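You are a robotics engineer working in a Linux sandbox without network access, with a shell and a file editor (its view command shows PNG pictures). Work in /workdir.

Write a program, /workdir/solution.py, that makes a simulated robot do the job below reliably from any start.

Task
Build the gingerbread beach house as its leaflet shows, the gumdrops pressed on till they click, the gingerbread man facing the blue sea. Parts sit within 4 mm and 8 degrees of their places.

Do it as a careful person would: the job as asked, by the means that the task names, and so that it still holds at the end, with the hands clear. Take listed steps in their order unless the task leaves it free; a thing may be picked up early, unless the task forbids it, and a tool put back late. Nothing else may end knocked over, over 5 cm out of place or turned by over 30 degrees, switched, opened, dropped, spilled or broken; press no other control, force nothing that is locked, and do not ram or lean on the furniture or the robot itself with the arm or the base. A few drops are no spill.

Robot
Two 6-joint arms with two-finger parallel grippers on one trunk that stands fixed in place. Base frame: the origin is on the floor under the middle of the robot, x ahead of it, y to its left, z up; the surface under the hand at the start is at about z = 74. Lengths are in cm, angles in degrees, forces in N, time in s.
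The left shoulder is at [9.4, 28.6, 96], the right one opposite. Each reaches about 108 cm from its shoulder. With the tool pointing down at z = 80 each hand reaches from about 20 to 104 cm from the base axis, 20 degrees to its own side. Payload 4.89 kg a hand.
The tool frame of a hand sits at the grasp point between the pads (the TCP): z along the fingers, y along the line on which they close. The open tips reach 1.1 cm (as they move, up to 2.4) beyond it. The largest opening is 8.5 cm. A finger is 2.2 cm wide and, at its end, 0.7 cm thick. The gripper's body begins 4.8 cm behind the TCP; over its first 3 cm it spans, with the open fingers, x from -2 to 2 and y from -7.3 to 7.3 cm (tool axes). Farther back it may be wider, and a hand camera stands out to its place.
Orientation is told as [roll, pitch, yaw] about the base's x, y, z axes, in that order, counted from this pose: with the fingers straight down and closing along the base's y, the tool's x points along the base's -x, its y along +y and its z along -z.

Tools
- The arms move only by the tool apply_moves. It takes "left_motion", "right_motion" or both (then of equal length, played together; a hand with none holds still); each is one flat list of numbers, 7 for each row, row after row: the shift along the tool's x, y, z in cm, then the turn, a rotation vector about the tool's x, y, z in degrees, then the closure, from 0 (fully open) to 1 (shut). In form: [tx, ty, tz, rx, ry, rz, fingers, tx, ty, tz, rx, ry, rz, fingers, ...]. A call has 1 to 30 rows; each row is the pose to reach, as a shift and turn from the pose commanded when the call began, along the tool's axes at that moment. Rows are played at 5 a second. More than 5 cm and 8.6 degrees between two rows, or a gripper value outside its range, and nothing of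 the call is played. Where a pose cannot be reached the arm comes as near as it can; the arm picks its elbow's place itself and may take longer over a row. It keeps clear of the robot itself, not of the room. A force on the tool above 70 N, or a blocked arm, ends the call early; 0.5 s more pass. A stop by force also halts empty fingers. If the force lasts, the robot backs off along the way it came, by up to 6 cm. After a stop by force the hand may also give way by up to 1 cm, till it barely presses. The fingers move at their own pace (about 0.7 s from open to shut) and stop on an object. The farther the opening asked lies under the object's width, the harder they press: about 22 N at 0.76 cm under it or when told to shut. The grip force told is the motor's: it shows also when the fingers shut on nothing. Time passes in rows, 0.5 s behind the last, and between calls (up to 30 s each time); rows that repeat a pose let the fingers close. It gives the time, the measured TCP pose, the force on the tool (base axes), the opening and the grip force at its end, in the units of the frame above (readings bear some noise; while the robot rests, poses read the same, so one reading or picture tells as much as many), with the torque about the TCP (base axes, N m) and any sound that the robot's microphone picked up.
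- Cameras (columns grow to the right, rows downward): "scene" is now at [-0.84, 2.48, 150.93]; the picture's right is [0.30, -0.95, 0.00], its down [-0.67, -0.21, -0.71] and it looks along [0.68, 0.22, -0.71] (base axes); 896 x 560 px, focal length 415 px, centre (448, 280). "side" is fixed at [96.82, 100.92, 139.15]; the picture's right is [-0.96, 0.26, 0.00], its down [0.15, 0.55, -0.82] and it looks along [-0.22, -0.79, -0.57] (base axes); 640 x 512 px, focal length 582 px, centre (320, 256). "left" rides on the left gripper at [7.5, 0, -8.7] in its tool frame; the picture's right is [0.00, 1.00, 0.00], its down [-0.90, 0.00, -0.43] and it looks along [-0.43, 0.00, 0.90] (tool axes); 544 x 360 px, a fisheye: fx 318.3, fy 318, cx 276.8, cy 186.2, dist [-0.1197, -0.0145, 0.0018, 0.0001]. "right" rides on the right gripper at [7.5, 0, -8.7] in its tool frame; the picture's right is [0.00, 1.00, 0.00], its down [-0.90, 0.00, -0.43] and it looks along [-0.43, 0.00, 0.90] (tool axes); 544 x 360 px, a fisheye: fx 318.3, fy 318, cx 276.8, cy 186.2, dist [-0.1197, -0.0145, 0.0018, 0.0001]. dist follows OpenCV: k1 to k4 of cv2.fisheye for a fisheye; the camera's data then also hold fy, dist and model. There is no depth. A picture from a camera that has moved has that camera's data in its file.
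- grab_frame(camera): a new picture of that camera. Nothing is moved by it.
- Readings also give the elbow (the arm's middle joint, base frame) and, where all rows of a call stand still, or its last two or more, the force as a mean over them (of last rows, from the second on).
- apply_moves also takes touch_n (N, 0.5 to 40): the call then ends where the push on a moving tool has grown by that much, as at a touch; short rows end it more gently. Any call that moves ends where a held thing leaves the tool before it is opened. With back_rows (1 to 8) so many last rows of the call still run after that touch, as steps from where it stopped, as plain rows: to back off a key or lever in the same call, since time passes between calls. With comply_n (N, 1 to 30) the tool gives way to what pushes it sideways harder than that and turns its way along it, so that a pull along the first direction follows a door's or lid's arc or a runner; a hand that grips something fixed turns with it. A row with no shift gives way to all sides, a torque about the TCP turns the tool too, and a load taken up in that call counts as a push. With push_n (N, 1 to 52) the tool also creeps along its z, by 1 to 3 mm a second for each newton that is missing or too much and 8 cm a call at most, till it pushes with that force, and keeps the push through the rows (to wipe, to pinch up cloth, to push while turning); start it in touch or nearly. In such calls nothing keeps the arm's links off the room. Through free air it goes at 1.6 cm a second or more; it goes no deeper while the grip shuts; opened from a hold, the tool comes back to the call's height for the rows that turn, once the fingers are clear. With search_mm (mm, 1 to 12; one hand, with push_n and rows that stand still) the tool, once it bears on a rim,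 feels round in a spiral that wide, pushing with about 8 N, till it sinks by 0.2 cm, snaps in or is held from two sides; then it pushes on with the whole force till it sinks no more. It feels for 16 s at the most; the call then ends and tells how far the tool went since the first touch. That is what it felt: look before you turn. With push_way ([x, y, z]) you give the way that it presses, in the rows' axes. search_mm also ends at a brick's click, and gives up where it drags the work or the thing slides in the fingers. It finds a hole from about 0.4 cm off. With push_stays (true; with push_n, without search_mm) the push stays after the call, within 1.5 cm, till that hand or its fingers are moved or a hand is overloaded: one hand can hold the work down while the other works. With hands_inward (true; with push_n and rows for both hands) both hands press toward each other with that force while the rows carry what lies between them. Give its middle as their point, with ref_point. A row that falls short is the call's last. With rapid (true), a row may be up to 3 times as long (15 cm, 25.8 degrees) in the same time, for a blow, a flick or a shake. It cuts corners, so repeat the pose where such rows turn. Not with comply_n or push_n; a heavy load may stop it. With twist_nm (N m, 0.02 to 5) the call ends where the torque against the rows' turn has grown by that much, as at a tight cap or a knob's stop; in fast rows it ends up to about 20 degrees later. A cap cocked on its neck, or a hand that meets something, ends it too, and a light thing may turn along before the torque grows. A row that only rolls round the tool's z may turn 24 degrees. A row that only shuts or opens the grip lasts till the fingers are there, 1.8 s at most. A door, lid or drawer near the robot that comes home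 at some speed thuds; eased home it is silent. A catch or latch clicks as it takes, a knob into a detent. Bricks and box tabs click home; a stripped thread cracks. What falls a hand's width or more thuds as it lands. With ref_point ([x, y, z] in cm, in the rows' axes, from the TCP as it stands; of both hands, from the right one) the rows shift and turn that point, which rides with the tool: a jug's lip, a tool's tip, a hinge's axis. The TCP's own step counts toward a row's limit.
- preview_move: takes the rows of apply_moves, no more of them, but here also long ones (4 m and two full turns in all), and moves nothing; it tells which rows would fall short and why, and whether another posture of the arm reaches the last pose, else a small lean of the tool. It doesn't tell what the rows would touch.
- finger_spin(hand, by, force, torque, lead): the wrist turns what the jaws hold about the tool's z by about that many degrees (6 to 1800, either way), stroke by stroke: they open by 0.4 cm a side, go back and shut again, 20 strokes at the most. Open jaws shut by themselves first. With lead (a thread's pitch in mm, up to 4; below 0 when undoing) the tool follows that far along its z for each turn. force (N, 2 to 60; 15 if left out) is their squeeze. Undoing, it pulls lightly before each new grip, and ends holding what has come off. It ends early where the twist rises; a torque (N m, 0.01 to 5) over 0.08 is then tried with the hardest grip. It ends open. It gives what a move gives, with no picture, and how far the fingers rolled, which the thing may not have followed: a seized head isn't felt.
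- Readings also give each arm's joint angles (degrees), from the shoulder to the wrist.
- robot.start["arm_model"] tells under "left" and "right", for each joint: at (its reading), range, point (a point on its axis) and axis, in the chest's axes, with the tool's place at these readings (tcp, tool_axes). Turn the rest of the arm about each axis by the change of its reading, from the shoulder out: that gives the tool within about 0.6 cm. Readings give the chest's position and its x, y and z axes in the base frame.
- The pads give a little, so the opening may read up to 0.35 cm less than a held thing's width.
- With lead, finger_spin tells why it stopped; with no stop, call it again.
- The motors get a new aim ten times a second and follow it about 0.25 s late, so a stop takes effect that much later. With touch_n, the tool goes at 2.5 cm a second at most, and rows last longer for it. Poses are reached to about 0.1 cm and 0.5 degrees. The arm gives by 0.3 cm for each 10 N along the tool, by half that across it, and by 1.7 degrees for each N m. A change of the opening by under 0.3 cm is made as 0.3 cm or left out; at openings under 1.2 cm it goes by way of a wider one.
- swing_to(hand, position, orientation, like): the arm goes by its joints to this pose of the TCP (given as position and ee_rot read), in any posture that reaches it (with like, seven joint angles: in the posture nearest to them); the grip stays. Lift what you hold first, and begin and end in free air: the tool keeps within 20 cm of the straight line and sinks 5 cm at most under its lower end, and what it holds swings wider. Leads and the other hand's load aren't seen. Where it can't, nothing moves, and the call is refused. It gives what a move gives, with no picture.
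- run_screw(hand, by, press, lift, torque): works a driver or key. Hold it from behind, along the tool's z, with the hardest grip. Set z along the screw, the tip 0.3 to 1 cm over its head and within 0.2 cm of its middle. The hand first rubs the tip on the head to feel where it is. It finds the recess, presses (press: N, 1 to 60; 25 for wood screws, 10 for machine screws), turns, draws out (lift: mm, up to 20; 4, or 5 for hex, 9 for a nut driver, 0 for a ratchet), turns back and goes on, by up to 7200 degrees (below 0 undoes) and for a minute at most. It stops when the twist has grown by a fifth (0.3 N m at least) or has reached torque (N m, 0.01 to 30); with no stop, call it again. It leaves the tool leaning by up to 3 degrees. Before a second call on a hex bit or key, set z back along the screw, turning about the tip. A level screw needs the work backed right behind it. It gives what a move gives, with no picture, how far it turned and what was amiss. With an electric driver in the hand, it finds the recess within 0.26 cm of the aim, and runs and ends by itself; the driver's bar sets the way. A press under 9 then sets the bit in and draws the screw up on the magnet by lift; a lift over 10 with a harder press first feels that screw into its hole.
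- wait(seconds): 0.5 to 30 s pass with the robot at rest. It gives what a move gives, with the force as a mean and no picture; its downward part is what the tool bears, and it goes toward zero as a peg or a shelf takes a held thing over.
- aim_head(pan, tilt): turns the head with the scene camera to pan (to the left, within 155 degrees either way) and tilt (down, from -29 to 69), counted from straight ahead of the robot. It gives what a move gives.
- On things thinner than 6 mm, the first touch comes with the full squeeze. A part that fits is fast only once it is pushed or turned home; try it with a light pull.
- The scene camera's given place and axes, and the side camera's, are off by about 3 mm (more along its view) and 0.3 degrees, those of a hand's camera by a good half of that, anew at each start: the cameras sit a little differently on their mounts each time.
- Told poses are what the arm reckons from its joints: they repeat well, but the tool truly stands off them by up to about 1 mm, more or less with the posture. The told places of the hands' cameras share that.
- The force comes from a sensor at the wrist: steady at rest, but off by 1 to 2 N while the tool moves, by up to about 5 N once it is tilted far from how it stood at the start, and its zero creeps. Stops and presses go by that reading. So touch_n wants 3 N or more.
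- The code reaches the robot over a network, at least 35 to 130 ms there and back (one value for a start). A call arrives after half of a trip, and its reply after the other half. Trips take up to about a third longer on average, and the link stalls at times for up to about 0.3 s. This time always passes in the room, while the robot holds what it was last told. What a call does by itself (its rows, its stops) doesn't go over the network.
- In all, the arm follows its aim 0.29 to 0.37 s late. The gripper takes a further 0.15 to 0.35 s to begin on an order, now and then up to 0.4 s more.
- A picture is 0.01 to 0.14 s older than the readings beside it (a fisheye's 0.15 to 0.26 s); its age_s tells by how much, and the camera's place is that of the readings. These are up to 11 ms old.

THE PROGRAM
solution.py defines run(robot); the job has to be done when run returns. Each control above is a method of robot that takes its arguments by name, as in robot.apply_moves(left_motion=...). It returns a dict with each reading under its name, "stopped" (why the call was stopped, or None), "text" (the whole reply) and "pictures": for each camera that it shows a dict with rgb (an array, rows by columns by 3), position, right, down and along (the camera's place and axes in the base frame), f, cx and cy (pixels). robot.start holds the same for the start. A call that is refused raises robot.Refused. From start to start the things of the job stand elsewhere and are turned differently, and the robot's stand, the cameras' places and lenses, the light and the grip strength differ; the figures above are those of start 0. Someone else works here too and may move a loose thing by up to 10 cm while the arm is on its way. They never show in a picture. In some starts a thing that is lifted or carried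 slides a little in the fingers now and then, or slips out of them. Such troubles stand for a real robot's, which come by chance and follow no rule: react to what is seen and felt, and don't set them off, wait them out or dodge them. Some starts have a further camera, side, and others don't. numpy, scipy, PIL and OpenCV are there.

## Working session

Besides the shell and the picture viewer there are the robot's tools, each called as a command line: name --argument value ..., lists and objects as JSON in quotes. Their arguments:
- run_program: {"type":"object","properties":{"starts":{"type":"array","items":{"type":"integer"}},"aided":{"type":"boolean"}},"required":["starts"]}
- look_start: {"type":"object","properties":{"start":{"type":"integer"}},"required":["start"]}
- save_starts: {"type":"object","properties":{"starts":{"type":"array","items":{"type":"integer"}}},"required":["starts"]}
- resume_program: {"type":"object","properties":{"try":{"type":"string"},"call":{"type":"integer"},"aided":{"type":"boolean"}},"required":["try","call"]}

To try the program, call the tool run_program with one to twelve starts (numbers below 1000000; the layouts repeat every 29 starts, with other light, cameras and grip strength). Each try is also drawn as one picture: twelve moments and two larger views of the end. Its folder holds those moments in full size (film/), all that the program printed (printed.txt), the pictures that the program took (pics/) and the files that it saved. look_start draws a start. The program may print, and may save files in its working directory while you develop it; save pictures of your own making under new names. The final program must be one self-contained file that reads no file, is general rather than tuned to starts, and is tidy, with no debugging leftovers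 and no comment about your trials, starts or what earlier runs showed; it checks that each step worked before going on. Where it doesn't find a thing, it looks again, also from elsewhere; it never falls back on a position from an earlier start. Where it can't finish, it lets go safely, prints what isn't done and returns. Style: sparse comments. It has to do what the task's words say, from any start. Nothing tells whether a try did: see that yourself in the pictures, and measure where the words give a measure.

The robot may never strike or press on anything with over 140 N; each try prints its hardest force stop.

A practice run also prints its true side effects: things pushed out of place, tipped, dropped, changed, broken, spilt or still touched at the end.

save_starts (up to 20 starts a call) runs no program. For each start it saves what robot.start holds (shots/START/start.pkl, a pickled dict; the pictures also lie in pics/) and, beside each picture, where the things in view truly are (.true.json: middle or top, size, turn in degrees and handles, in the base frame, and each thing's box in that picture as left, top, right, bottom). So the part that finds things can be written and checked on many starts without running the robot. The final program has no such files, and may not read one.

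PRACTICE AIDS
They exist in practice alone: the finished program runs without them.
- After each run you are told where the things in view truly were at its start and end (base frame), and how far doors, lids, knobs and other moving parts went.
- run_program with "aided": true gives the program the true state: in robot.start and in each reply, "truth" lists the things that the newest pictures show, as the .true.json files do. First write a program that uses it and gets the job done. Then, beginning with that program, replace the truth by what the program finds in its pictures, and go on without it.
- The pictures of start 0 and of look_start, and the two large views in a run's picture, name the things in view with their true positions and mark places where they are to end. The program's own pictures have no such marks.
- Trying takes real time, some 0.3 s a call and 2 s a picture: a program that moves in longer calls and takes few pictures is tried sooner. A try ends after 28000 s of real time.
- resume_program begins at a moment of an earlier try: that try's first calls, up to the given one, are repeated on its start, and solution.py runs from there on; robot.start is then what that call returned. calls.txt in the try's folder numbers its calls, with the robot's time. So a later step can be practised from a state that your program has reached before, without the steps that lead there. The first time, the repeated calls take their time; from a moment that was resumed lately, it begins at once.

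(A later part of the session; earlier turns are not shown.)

run_program --starts '[119,123,125,127]' --aided true

```text
start 119: the program ran to its end; ended at 821 s after 470 calls; force stops 1, the hardest at 70 N; side effects: none; picture: runs/009_start119/film.png
truly, at the start (base frame, cm): candy stilt middle [59.9, 22.8, 77.9], turned -135.0 degrees; candy stilt middle [56.5, 19.4, 77.9], turned -135.0 degrees; candy stilt middle [53.1, 16.1, 77.9], turned -135.0 degrees; candy stilt middle [49.7, 12.7, 77.9], turned -135.0 degrees; gingerbread deck middle [106.3, 36.5, 76.0], turned -135.0 degrees; gingerbread gable middle [100.5, 44.5, 79.8], turned -135.0 degrees; gingerbread wall middle [94.0, 51.0, 77.6], turned -135.0 degrees; gingerbread roof middle [81.9, 40.3, 75.8], turned -135.0 degrees; gingerbread gable middle [97.2, 47.7, 79.8], turned -135.0 degrees; gingerbread wall middle [90.7, 54.2, 77.6], turned -135.0 degrees; gingerbread roof middle [75.4, 33.8, 75.8], turned -135.0 degrees; ridge candy middle [87.1, 45.5, 76.2], turned -135.0 degrees; palm trunk middle [61.3, 3.0, 81.6], turned -135.0 degrees; palm top middle [68.0, 9.8, 75.6], turned -135.0 degrees; cookie surfboard middle [62.6, 15.9, 78.6], turned -135.0 degrees; gingerbread man middle [56.4, 9.8, 78.3], turned -135.0 degrees
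truly, at the end (base frame, cm): candy stilt middle [83.4, 21.5, 78.3], turned -123.0 degrees; candy stilt middle [91.4, 29.5, 78.3], turned -123.0 degrees; candy stilt middle [89.7, 15.2, 78.3], turned -132.0 degrees; candy stilt middle [97.7, 23.2, 78.3], turned -103.0 degrees; gingerbread deck middle [90.5, 22.3, 80.8], turned -135.0 degrees; gingerbread gable middle [88.5, 24.2, 84.2], turned -135.0 degrees; gingerbread wall middle [88.2, 20.1, 83.1], turned 135.0 degrees; gingerbread roof middle [88.3, 20.1, 88.0], turned -135.0 degrees; gingerbread gable middle [92.5, 20.2, 84.3], turned -135.0 degrees; gingerbread wall middle [92.7, 24.5, 83.1], turned 135.0 degrees; gingerbread roof middle [92.6, 24.6, 88.0], turned -135.0 degrees; ridge candy middle [87.1, 45.5, 76.2], turned -135.0 degrees; palm trunk middle [83.4, 11.6, 82.0], turned -121.0 degrees; palm top middle [83.4, 11.6, 88.2], turned -106.0 degrees; cookie surfboard middle [78.9, 20.4, 79.0], turned -136.0 degrees; gingerbread man middle [77.9, 16.0, 78.6], turned -135.0 degrees

start 123: the program ran to its end; ended at 774 s after 421 calls; force stops 0; side effects: gb deck broken; gb roof broken; picture: runs/009_start123/film.png
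truly, at the start (base frame, cm): candy stilt middle [59.9, 22.8, 77.9], turned -135.0 degrees; candy stilt middle [56.5, 19.4, 77.9], turned -135.0 degrees; candy stilt middle [53.1, 16.1, 77.9], turned -135.0 degrees; candy stilt middle [49.7, 12.7, 77.9], turned -135.0 degrees; gingerbread deck middle [106.3, 36.5, 76.0], turned -135.0 degrees; gingerbread gable middle [100.5, 44.5, 79.8], turned -135.0 degrees; gingerbread wall middle [94.0, 51.0, 77.6], turned -135.0 degrees; gingerbread roof middle [81.9, 40.3, 75.8], turned -135.0 degrees; gingerbread gable middle [97.2, 47.7, 79.8], turned -135.0 degrees; gingerbread wall middle [90.7, 54.2, 77.6], turned -135.0 degrees; gingerbread roof middle [75.4, 33.8, 75.8], turned -135.0 degrees; ridge candy middle [87.1, 45.5, 76.2], turned -135.0 degrees; palm trunk middle [61.3, 3.0, 81.6], turned -135.0 degrees; palm top middle [68.0, 9.8, 75.6], turned -135.0 degrees; cookie surfboard middle [62.6, 15.9, 78.6], turned -135.0 degrees; gingerbread man middle [56.4, 9.8, 78.3], turned -135.0 degrees
truly, at the end (base frame, cm): candy stilt middle [83.2, 21.5, 78.3], turned -124.0 degrees; candy stilt middle [91.2, 29.6, 78.3], turned -144.0 degrees; candy stilt middle [89.7, 15.1, 78.3], turned -124.0 degrees; candy stilt middle [97.7, 23.2, 78.3], turned -123.0 degrees; gingerbread deck middle [91.0, 21.9, 80.8], turned -135.0 degrees; gingerbread gable middle [83.7, 29.1, 77.0], turned -134.0 degrees; gingerbread wall middle [88.3, 20.7, 84.4], turned 130.0 degrees; gingerbread roof middle [85.6, 40.4, 75.8], turned -136.0 degrees; gingerbread gable middle [93.0, 20.0, 84.3], turned -135.0 degrees; gingerbread wall middle [93.1, 24.3, 83.2], turned 135.0 degrees; gingerbread roof middle [85.5, 19.6, 84.6], turned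 -72.0 degrees; ridge candy middle [90.7, 21.8, 83.9], turned -78.0 degrees; palm trunk middle [83.4, 11.6, 82.0], turned -120.0 degrees; palm top middle [75.8, 10.5, 76.5], turned -138.0 degrees; cookie surfboard middle [62.6, 15.9, 78.6], turned -135.0 degrees; gingerbread man middle [56.4, 9.8, 78.3], turned -135.0 degrees
the hand was stopped on its way

start 125: the program ran to its end; ended at 786 s after 470 calls; force stops 0; side effects: none; picture: runs/009_start125/film.png
truly, at the start (base frame, cm): candy stilt middle [59.9, 22.8, 77.9], turned -135.0 degrees; candy stilt middle [56.5, 19.4, 77.9], turned -135.0 degrees; candy stilt middle [53.1, 16.1, 77.9], turned -135.0 degrees; candy stilt middle [49.7, 12.7, 77.9], turned -135.0 degrees; gingerbread deck middle [106.3, 36.5, 76.0], turned -135.0 degrees; gingerbread gable middle [100.5, 44.5, 79.8], turned -135.0 degrees; gingerbread wall middle [94.0, 51.0, 77.6], turned -135.0 degrees; gingerbread roof middle [83.3, 40.3, 75.8], turned 32.0 degrees; gingerbread gable middle [97.2, 47.7, 79.8], turned -135.0 degrees; gingerbread wall middle [90.7, 54.2, 77.6], turned -135.0 degrees; gingerbread roof middle [75.4, 33.8, 75.8], turned -135.0 degrees; ridge candy middle [87.1, 45.5, 76.2], turned -135.0 degrees; palm trunk middle [61.3, 3.0, 81.6], turned -135.0 degrees; palm top middle [67.2, 0.9, 75.6], turned 58.0 degrees; cookie surfboard middle [62.6, 15.9, 78.6], turned -135.0 degrees; gingerbread man middle [56.4, 9.8, 78.3], turned -135.0 degrees
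truly, at the end (base frame, cm): candy stilt middle [83.4, 21.4, 78.3], turned -117.0 degrees; candy stilt middle [91.4, 29.5, 78.3], turned -124.0 degrees; candy stilt middle [89.6, 15.2, 78.3], turned -146.0 degrees; candy stilt middle [97.7, 23.3, 78.3], turned -124.0 degrees; gingerbread deck middle [90.5, 22.4, 80.8], turned -135.0 degrees; gingerbread gable middle [88.5, 24.3, 84.3], turned -135.0 degrees; gingerbread wall middle [88.2, 20.1, 83.2], turned 135.0 degrees; gingerbread roof middle [88.3, 20.1, 88.0], turned 45.0 degrees; gingerbread gable middle [92.4, 20.4, 84.3], turned -135.0 degrees; gingerbread wall middle [92.7, 24.6, 83.2], turned 136.0 degrees; gingerbread roof middle [92.6, 24.7, 88.0], turned -136.0 degrees; ridge candy middle [87.2, 45.5, 76.2], turned -135.0 degrees; palm trunk middle [83.4, 11.6, 82.0], turned -120.0 degrees; palm top middle [83.4, 11.6, 88.2], turned 75.0 degrees; cookie surfboard middle [78.9, 20.4, 79.0], turned -135.0 degrees; gingerbread man middle [78.0, 16.0, 78.6], turned -137.0 degrees

start 127: the program ran to its end; ended at 844 s after 472 calls; force stops 0; side effects: none; picture: runs/009_start127/film.png
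truly, at the start (base frame, cm): candy stilt middle [59.9, 22.8, 77.9], turned -135.0 degrees; candy stilt middle [56.5, 19.4, 77.9], turned -135.0 degrees; candy stilt middle [53.1, 16.1, 77.9], turned -135.0 degrees; candy stilt middle [49.7, 12.7, 77.9], turned -135.0 degrees; gingerbread deck middle [108.7, 39.1, 76.0], turned -52.0 degrees; gingerbread gable middle [100.5, 44.5, 79.8], turned -135.0 degrees; gingerbread wall middle [94.0, 51.0, 77.6], turned -135.0 degrees; gingerbread roof middle [81.9, 40.3, 75.8], turned -135.0 degrees; gingerbread gable middle [97.2, 47.7, 79.8], turned -135.0 degrees; gingerbread wall middle [90.7, 54.2, 77.6], turned -135.0 degrees; gingerbread roof middle [71.6, 37.0, 75.8], turned -114.0 degrees; ridge candy middle [87.1, 45.5, 76.2], turned -135.0 degrees; palm trunk middle [61.3, 3.0, 81.6], turned -135.0 degrees; palm top middle [71.3, 8.3, 75.6], turned -14.0 degrees; cookie surfboard middle [62.6, 15.9, 78.6], turned -135.0 degrees; gingerbread man middle [56.4, 9.8, 78.3], turned -135.0 degrees
truly, at the end (base frame, cm): candy stilt middle [83.3, 21.5, 78.3], turned -123.0 degrees; candy stilt middle [91.4, 29.6, 78.3], turned -124.0 degrees; candy stilt middle [89.7, 15.1, 78.3], turned -120.0 degrees; candy stilt middle [97.8, 23.2, 78.3], turned -120.0 degrees; gingerbread deck middle [90.5, 22.3, 80.8], turned -135.0 degrees; gingerbread gable middle [88.4, 24.4, 84.2], turned -135.0 degrees; gingerbread wall middle [88.2, 20.3, 83.1], turned 135.0 degrees; gingerbread roof middle [92.6, 24.6, 88.0], turned -135.0 degrees; gingerbread gable middle [92.5, 20.4, 84.2], turned -135.0 degrees; gingerbread wall middle [92.7, 24.6, 83.1], turned 135.0 degrees; gingerbread roof middle [88.3, 20.2, 88.0], turned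 -135.0 degrees; ridge candy middle [90.5, 22.3, 89.5], turned -135.0 degrees; palm trunk middle [83.4, 11.6, 82.0], turned -121.0 degrees; palm top middle [83.4, 11.6, 88.2], turned 21.0 degrees; cookie surfboard middle [78.9, 20.4, 79.0], turned -135.0 degrees; gingerbread man middle [77.9, 16.0, 78.6], turned -135.0 degrees
```

```bash
cd /workdir; L=runs/009_start127/log.txt; grep -n STEP $L | head -3; awk '/STEP stilt/{n++} n==1' $L | cut -c1-190 | head -36; echo ...; grep -E "STEP|short|searched|placed|relook|again" $L | cut -c1-120 | sed -n '17,200p' | grep -v again; tail -16 $L
```

```text
80:STEP stilt 0.47 [30.13, -12.7, 74.84] [-14.83, -14.0, -0.0] [-0.07, -13.95, -0.0]
110:STEP stilt 0.05 [20.51, -12.69, 74.81] [0.02, -0.0, -0.0] [-0.07, 0.05, -0.0]
149:STEP stilt 0.03 [25.33, -12.69, 74.82] [-15.26, -0.0, -0.0] [-15.07, 0.05, -0.02]
STEP stilt 0.47 [30.13, -12.7, 74.84] [-14.83, -14.0, -0.0] [-0.07, -13.95, -0.0]
travel lift 0.0
  #58 t104/165 17  [26.87, -16.67, 89.4] F [-0.37, -0.09, 0.02] w 3.48 0.1   
  #59 pic left 29
travel lift 0.0
  #60 t106/167 6  [31.09, -14.42, 86.3] F [-0.24, -0.61, -0.35] w 3.48 0.0   
  #61 pic left 30
relook 0.42 [-0.03, -0.01, -0.0] [-0.01, -0.02, -0.01]
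  #62 t108/170 2  [30.82, -13.87, 84.14] F [-0.6, -0.4, 0.1] w 2.55 0.2   
  #63 t111/172 10 {'touch_n': 5} [30.31, -13.0, 79.84] F [-0.4, -0.3, -0.1] w 2.55 0.0   
at grasp [0.02, -0.02, -0.06]
  #64 t112/176 3  [30.31, -13.0, 79.84] F [-0.14, -0.29, -0.02] w 1.41 25.3   
  #65 pic left 31
  #66 t115/181 7  [30.74, -13.75, 84.78] F [-0.1, -0.4, -0.3] w 1.41 25.4   held [0.13, 0.01, 2.01] y-120 t0
  #67 pic left 32
travel lift 4.5
  #68 t119/188 19  [-10.46, 12.9, 85.39] F [-0.26, -0.09, -0.21] w 1.41 25.1   held [0.12, 0.03, 2.02] y-120 t0
  #69 pic left 33
board again 1.0 [0.03, 0.01, 0.0]
  #70 t122/192 6  [-11.09, 13.57, 81.81] F [-0.3, -0.2, -0.2] w 1.41 25.7   held [0.12, -0.03, 1.94] y-120 t1
  #71 t123/194 2  [-11.0, 13.55, 81.95] F [-0.2, -0.2, -0.4] w 1.41 25.4   held [0.15, 0.0, 1.97] y-119 t0
  #72 t126/200 12 {'touch_n': 4} [-11.0, 13.6, 80.25] F [-0.3, -0.1, 0.8] w 1.41 25.5 stopped in row 12 (left hand): the force on the tool changed {'stopped in row 12 (left hand)': "the forc
  #73 t127/204 2  [-11.0, 13.6, 80.25] F [-0.43, -0.03, 0.48] w 1.41 25.2   held [0.17, -0.06, 1.97] y-120 t0
short [-0.02, -0.04, 0.26] [-0.43, -0.03, 0.48]
  #74 pic left 34
  #75 t129/208 3  [-11.0, 13.6, 80.25] F [-0.54, -0.1, 0.29] w 2.55 0.1   held [0.17, -0.06, 1.97] y-120 t0
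  #76 t131/211 8  [-9.91, 12.45, 86.72] F [-0.22, -0.05, 0.01] w 2.55 0.0   
  #77 pic left 35
placed 0.54 [-0.08, 0.15, 0.04] [-0.09, -0.1, -0.02]

...
short [0.05, 0.02, 0.26] [0.23, 0.08, 0.52]
placed 0.64 [-0.22, 0.31, -0.02] [-0.23, -1.89, -0.02]
STEP stilt 0.07 [15.73, -12.69, 74.81] [-15.05, 0.0, -0.0] [-0.07, 0.05, -0.0]
relook 0.25 [-0.49, 0.05, -0.01] [-0.02, -0.06, 0.03]
short [-0.02, -0.02, 1.4] [0.02, -0.18, 0.88]
  #135 t236/426 3 {'push_n': 15, 'search_mm': 3} [0.52, 4.43, 79.88] F [-0.93, -0.26, 9.01] w 1.41 25.1 stopped in row 3
searched [-0.52, 0.0, 0.18] [-0.93, -0.26, 9.01] clock: 235.8
placed 0.63 [-0.19, 0.21, -0.05] [0.38, -1.31, -0.03]
STEP deck 6.95 [-30.25, 10.3, 74.87] [-141.95, 44.0, -0.0] [134.96, 43.97, 0.05]
relook 0.9 [0.0, -0.01, 0.04] [-0.06, 0.01, -0.04]
short [-0.02, -0.02, 1.82] [-1.24, -1.24, -0.58]
searched [0.17, -0.21, 1.81] [-1.19, -1.18, 6.03] clock: 291.5
placed 0.87 [-0.05, -0.07, 0.23] [0.26, 0.39, -0.61]
STEP green gumdrop 0.57 [21.47, 12.53, 74.9] [-44.91, -14.0, -0.0] [-0.07, -13.95, -0.0]
relook 0.7 [0.04, -0.02, -0.01] [-0.04, -0.03, 0.05]
short [-0.01, -0.0, 0.33] [-0.32, -0.31, 1.11]
searched [0.11, 0.17, 0.09] [-0.75, -0.25, 7.97] clock: 343.6
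placed 0.63 [-0.2, 0.14, 0.01] [-0.25, -0.33, 0.02]
STEP red gumdrop 0.01 [7.74, -14.91, 75.0] [0.08, 0.0, 0.0] [-0.07, 0.05, -0.0]
relook 0.82 [0.0, -0.01, -0.05] [0.03, -0.06, -0.03]
short [0.07, 0.0, 0.33] [-0.49, -0.25, 0.56]
searched [0.22, 0.19, 0.05] [-0.07, -0.11, 8.29] clock: 391.0
placed 0.82 [-0.08, 0.07, 0.16] [0.76, -0.53, 0.1]
STEP green gumdrop 0.29 [18.46, -9.23, 74.93] [-44.81, -0.0, -0.0] [-15.07, 0.05, -0.02]
relook 0.84 [0.05, -0.08, -0.01] [-0.1, 0.02, 0.12]
short [0.04, -0.11, 0.37] [0.54, 0.1, 1.53]
searched [-0.11, -0.06, -0.15] [0.29, 0.09, 8.8] clock: 437.2
placed 0.73 [-0.07, 0.23, 0.05] [-0.06, -0.66, 0.06]
STEP red gumdrop 0.14 [-18.06, -1.01, 74.95] [29.83, -0.0, 0.0] [-0.07, 0.05, -0.0]
relook 0.84 [0.01, -0.02, 0.02] [0.09, -0.07, 0.09]
short [-0.02, -0.01, 0.39] [0.46, -0.21, 1.41]
searched [0.15, 0.0, -0.09] [0.11, -0.08, 8.17] clock: 482.1
placed 0.77 [-0.1, 0.21, 0.1] [-0.07, -0.36, 0.08]
STEP gable 0.87 [-28.28, -3.87, 75.91] [45.01, -14.0, -0.0] [44.92, -13.96, 0.03]
relook 0.68 [0.0, -0.01, -0.01] [-0.16, -0.16, -0.26]
short [-0.02, 0.0, 0.14] [-0.13, -0.28, 1.45]
placed 0.37 [0.16, 0.11, -0.08] [-0.37, -0.67, 0.81]
STEP gable 1.48 [-28.28, 0.71, 75.96] [44.88, -20.0, 0.0] [44.92, -19.96, 0.03]
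relook 0.66 [-0.0, -0.01, -0.08] [-0.15, -0.08, -0.07]
short [-0.0, 0.01, 0.09] [-0.7, -0.15, 1.22]
placed 0.42 [0.13, 0.17, -0.03] [-0.04, -0.8, 0.57]
STEP wall 1.44 [-28.27, -13.08, 74.91] [44.9, 0.0, 0.0] [-45.07, 0.03, -0.04]
relook 0.67 [0.01, 0.02, -0.05] [-0.21, -0.13, 0.12]
short [-0.04, -0.01, 0.16] [-0.13, -0.05, 1.68]
placed 0.22 [0.08, 0.04, 0.0] [0.06, -0.05, -0.26]
STEP wall 0.69 [-28.28, -8.49, 74.88] [45.13, -0.0, -0.0] [-45.07, 0.03, -0.04]
relook 0.71 [0.01, -0.04, 0.02] [-0.35, -0.2, -0.48]
short [0.04, 0.02, 0.89] [-0.11, -0.1, 1.35]
searched [-0.01, 0.16, 0.85] [-0.07, 0.06, 8.37] clock: 627.9
placed 0.11 [-0.06, -0.03, -0.02] [-0.36, 0.32, 1.41]
STEP roof 1.43 [-12.16, -9.54, 74.96] [15.03, -26.0, 0.0] [18.11, 5.06, -16.72]
relook 0.82 [0.07, -0.06, -0.05] [0.03, 0.07, -0.14]
short [-0.06, 0.07, 0.22] [0.11, -0.48, 0.37]
placed 0.44 [0.07, -0.1, 0.01] [1.5, -1.52, -0.18]
STEP roof 1.12 [-2.55, -14.4, 74.89] [36.41, 14.0, -0.0] [14.53, -16.44, 17.41]
relook 0.66 [-0.03, 0.01, 0.08] [0.08, -0.12, -0.03]
short [-0.07, -0.04, 0.27] [-0.83, 0.52, 1.4]
placed 0.51 [-0.07, -0.06, 0.23] [-0.03, -0.0, 0.45]
STEP ridge 1.15 [-19.55, -9.5, 76.18] [-44.82, -8.0, -0.0] [-45.07, -7.97, -0.04]
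relook 0.78 [0.0, 0.03, 0.03] [-0.03, -0.03, -0.3]
short [0.0, -0.0, 0.3] [-0.16, -0.12, 1.21]
placed 0.89 [0.05, 0.09, 0.04] [0.16, 0.16, 0.36]
STEP palm trunk 0.04 [28.74, 2.32, 74.75] [-29.54, 0.0, -0.0] [-15.07, 0.05, -0.02]
relook 0.67 [-0.01, -0.01, 0.01] [-0.07, 0.09, 0.0]
short [-0.02, -0.01, 0.16] [-0.26, 0.02, 0.99]
placed 0.81 [-0.02, 0.06, 0.01] [-0.06, 0.16, -0.02]
STEP palm top 0.12 [17.96, 5.69, 74.87] [-28.8, 0.0, 0.0] [-0.07, 0.05, -0.0]
relook 0.67 [0.06, -0.03, -0.03] [0.09, 0.05, 0.12]
short [0.05, -0.0, -0.05] [0.13, -0.3, 1.84]
placed 0.76 [-0.03, 0.06, -0.07] [-0.15, 0.58, 5.95]
STEP gingerbread man 8.85 [27.45, -5.9, 76.09] [-134.9, 56.0, -0.0] [-135.12, 55.96, -0.06]
relook 0.75 [0.04, -0.04, 0.01] [0.04, 0.05, 0.23]
short [0.02, 0.04, -0.13] [-2.94, 0.89, 1.1]
placed 0.55 [-0.05, 0.05, -0.03] [-0.08, -0.24, 0.67]
STEP surfboard 1.65 [18.73, -5.9, 74.97] [44.79, 8.0, 0.0] [44.93, 8.04, 0.03]
relook 0.85 [-0.0, -0.05, -0.06] [-0.03, 0.07, -1.04]
short [-0.02, -0.02, 0.31] [-0.01, -0.36, 1.08]
placed 0.85 [-0.1, -0.01, -0.05] [-0.16, 0.29, -0.63]
candy stilt [5.69, -4.51, 78.3] -123.0 0 [75.3, 81.3]
candy stilt [-5.76, -4.51, 78.3] -124.0 0 [75.3, 81.3]
candy stilt [5.69, 4.54, 78.3] -120.0 0 [75.3, 81.3]
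candy stilt [-5.76, 4.54, 78.3] -120.0 0 [75.3, 81.3]
gingerbread deck [0.03, 0.01, 80.8] -135.0 0 [79.7, 81.9]
gingerbread gable [0.03, -2.96, 84.2] -135.0 0 [79.5, 89.0]
gingerbread wall [3.08, -0.2, 83.1] 135.0 0 [80.4, 85.9]
gingerbread roof [-3.08, -0.13, 88.0] -135.0 35 [85.5, 90.5]
gingerbread gable [-0.04, 2.77, 84.2] -135.0 0 [79.5, 89.0]
gingerbread wall [-3.15, -0.06, 83.1] 135.0 0 [80.4, 85.9]
gingerbread roof [3.08, -0.06, 88.0] -135.0 35 [85.5, 90.5]
ridge candy [0.03, 0.01, 89.5] -135.0 3 [89.0, 90.0]
palm trunk [12.62, 2.56, 82.0] -121.0 0 [75.3, 88.7]
palm top [12.62, 2.56, 88.2] 21.0 0 [87.5, 89.0]
cookie surfboard [9.58, -6.85, 79.0] -135.0 0 [75.3, 82.8]
gingerbread man [13.4, -4.44, 78.6] -135.0 0 [75.4, 81.9]
```

View /workdir/runs/009_start127/film.png

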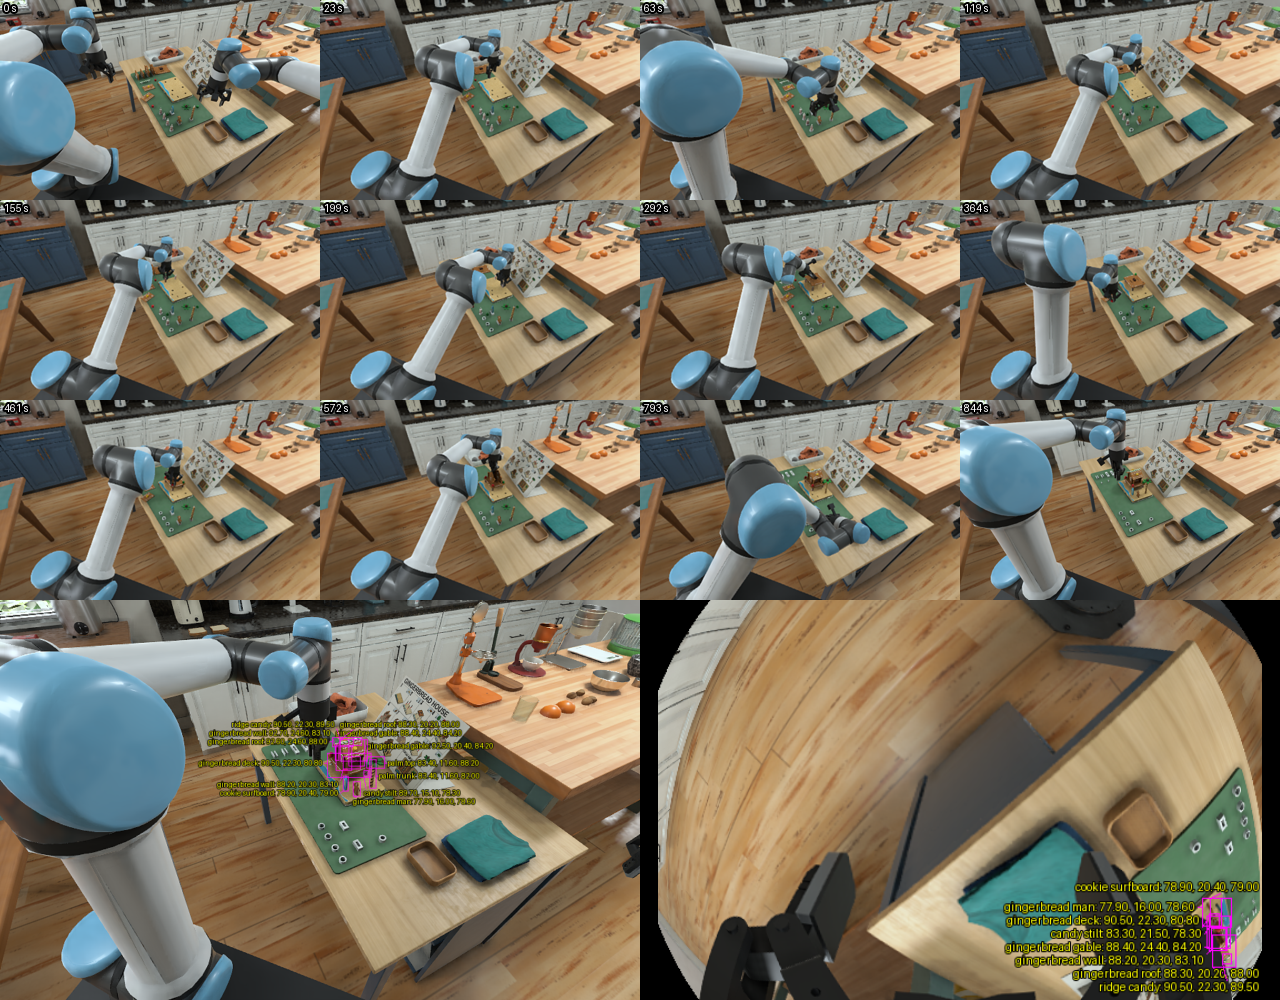

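```bash
cd /workdir && cat > exp/sh.sh <<'EOF'
#!/bin/bash
# sh.sh log stepnumber [first last]
awk -v k=$2 '/^STEP/{n++} n==k' $1 | grep -v -E "pic left|travel lift|^$" | sed -E 's/stopped in row ([0-9]+) \(left hand\): the force on the tool changed/TOUCH\1/; s/\{.stopped in row [0-9]+ \(left hand\).: "the force on the tool changed by as much[^}]*\}//; s/ +/ /g' | cut -c1-${5:-260} | sed -n "${3:-1},${4:-99}p"
EOF
chmod +x exp/sh.sh; L=runs/009_start127/log.txt; grep -E "^  #.* t[0-9]" $L | tail -1 | cut -c1-40; exp/sh.sh $L 5 9 30 420;  exp/sh.sh $L 6 12 30 520; exp/sh.sh $L 13 12 30 330; grep -h -i -o -E ".{60}(click|sound|heard|thud|crack).{80}" runs/009_start*/log.txt | sort | uniq -c | sort -rn | head
```

```text
  #471 t844/1909 17  [14.06, -14.16, 105
 #148 t257/463 7 [-27.01, 9.97, 82.43] F [-1.7, 0.5, -1.0] w 2.63 21.4 held [-1.0, -0.05, 2.27] y90 t0
 #150 t264/475 30 [-5.44, -2.38, 89.83] F [1.0, -0.3, -1.4] w 2.63 21.4 held [-1.0, -0.07, 2.27] y89 t0
 #151 t268/482 17 [-5.59, 6.04, 87.35] F [-1.22, -1.01, -1.56] w 2.63 22.1 held [-1.04, -0.01, 2.26] y-270 t0
board again 0.38 [-0.02, -0.01, 0.0]
 #153 t270/486 6 [-5.56, 8.46, 84.88] F [-1.4, -1.1, -1.6] w 2.63 21.6 held [-0.96, 0.04, 2.24] y-270 t0
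 #154 t272/487 2 [-5.56, 8.45, 84.77] F [-1.1, -1.2, -1.8] w 2.63 21.4 held [-1.01, 0.03, 2.32] y-270 t0
 #155 t273/491 12 {'touch_n': 4} [-5.56, 8.46, 84.74] F [-1.3, -1.5, -0.2] w 2.63 21.6 TOUCH4 held [-0.99, 0.02, 2.29] y-270 t0
 #156 t274/495 2 [-5.56, 8.46, 84.74] F [-1.24, -1.24, -0.58] w 2.63 21.7 held [-0.99, 0.02, 2.29] y-270 t0
short [-0.02, -0.02, 1.82] [-1.24, -1.24, -0.58]
 #157 t292/561 3 {'push_n': 15, 'search_mm': 3} [-5.56, 8.73, 84.73] F [-1.19, -1.18, 6.03] w 2.63 21.9 {'the left tool went since the first touch': [0.16, -0.18, 0.01]} held [-0.99, 0.02, 2.29] y-270 t0
searched [0.17, -0.21, 1.81] [-1.19, -1.18, 6.03] clock: 291.5
left_position: [90.1, 22.76, 84.73]
left_ee_rot .4, 90.5, 90.0, -19.8]
right_elbow: [-10.61, -35.28, 134.58]
left joints allow a turn about the tool's z of: [310.0, -30.0]
the left tool went since the first touch: [0.16, -0.18, 0.01]
chest position: [-0.01, -0.01, 96.01]
chest axes: [[1.0, 0.0, 0.0002], [0.0, 1.0, 0.0001], [-0.0002, -0.0001, 1.0]]
head pan, tilt: [19.0, 44.5]
 #159 t294/569 3 [-5.56, 8.71, 84.75] F [-1.13, -1.06, -1.13] w 4.03 0.0 held [-2.35, -0.05, 3.22] y-269 t0
 #160 t296/571 6 [-5.55, 5.72, 87.39] F [-1.01, -1.33, -1.13] w 4.03 0.0 
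placed 0.87 [-0.05, -0.07, 0.23] [0.26, 0.39, -0.61]
board again 0.0 [0.0, 0.0, 0.0]
 #175 t321/609 6 [-11.1, 13.65, 84.24] F [-0.3, -0.3, 0.5] w 1.59 9.6 
 #176 t322/611 2 [-11.1, 13.65, 84.25] F [-0.2, -0.4, 0.4] w 1.59 9.3 
 #177 t325/618 9 {'touch_n': 4} [-11.06, 13.63, 83.37] F [-0.3, -0.3, 1.4] w 1.59 9.9 TOUCH8 
 #178 t326/623 2 [-11.07, 13.63, 83.37] F [-0.32, -0.31, 1.11] w 1.59 10.3 
short [-0.01, -0.0, 0.33] [-0.32, -0.31, 1.11]
 #179 t344/712 3 {'push_n': 15, 'search_mm': 3} [-11.27, 13.59, 83.13] F [-0.75, -0.25, 7.97] w 1.59 9.6 {'the left tool went since the first touch': [0.07, 0.22, -0.2]} 
searched [0.11, 0.17, 0.09] [-0.75, -0.25, 7.97] clock: 343.6
left_position: [97.58, 23.36, 83.13]
left_ee_ro .4, 90.5, 90.0, -19.8]
right_elbow: [-10.61, -35.28, 134.58]
left joints allow a turn about the tool's z of: [170.0, -170.0]
the left tool went since the first touch: [0.07, 0.22, -0.2]
chest position: [-0.02, -0.01, 96.01]
chest axes: [[1.0, 0.0, 0.0003], [0.0, 1.0, 0.0001], [-0.0003, -0.0001, 1.0]]
head pan, tilt: [19.0, 44.5]
 #181 t346/723 3 [-11.26, 13.53, 83.19] F [-0.55, -0.42, 0.52] w 2.96 0.0 
 #182 t348/725 6 [-10.56, 12.78, 87.02] F [-0.73, -0.34, 0.04] w 2.96 0.0 
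placed 0.63 [-0.2, 0.14, 0.01] [-0.25, -0.33, 0.02]
 #320 t600/1357 6 [-2.3, 9.3, 92.94] F [0.2, -0.3, 0.6] w 0.37 32.9 held [-0.04, -0.04, 3.04] y180 t0
 #321 t601/1359 2 [-2.35, 9.21, 92.97] F [0.1, 0.1, 0.5] w 0.37 32.4 held [-0.05, -0.03, 3.07] y180 t0
 #322 t608/1368 30 {'touch_n': 4} [-2.36, 9.28, 87.06] F [0.2, -0.1, 0.9] w 0.37 32.6 held [0.01, -0.03, 3.66] y180 t0
 #323 t609/1373 8 {'touch_n': 4} [-2.39, 9.29, 86.84] F [-0.2, 0.0, 1.7] w 0.37 32.4 TOUCH4 held [-0.0, -0.08, 3.64] y180 t1
 #324 t610/1378 2 [-2.39, 9.29, 86.84] F [-0.11, -0.1, 1.35] w 0.37 32.1 held [-0.0, -0.08, 3.64] y180 t1
short [0.04, 0.02, 0.89] [-0.11, -0.1, 1.35]
 #325 t628/1464 3 {'push_n': 15, 'search_mm': 3} [-2.45, 9.16, 86.8] F [-0.07, 0.06, 8.37] w 0.37 32.6 {'the left tool went since the first touch': [-0.08, 0.15, 0.02]} held [0.02, -0.01, 3.6] y180 t1
searched [-0.01, 0.16, 0.85] [-0.07, 0.06, 8.37] clock: 627.9
left_position: [88.21, 20.26, 86.8]
left_ee_rot 4, 90.5, 90.0, -19.8]
right_elbow: [-10.61, -35.28, 134.58]
left joints allow a turn about the tool's z of: [130.0, -210.0]
the left tool went since the first touch: [-0.08, 0.15, 0.02]
chest position: [-0.01, -0.01, 96.01]
chest axes: [[1.0, 0.0, 0.0002], [0.0, 1.0, 0.0001], [-0.0002, -0.0001, 1.0]]
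head pan, tilt: [19.0, 44.5]
 #327 t630/1473 3 [-2.45, 9.16, 86.83] F [0.01, 0.03, 0.52] w 1.81 0.1 held [0.03, 0.0, 3.73] y180 t0
 #328 t632/1475 7 [-2.38, 9.0, 91.36] F [-0.12, 0.04, 0.71] w 1.81 0.0 
placed 0.11 [-0.06, -0.03, -0.02] [-0.36, 0.32, 1.41]
```

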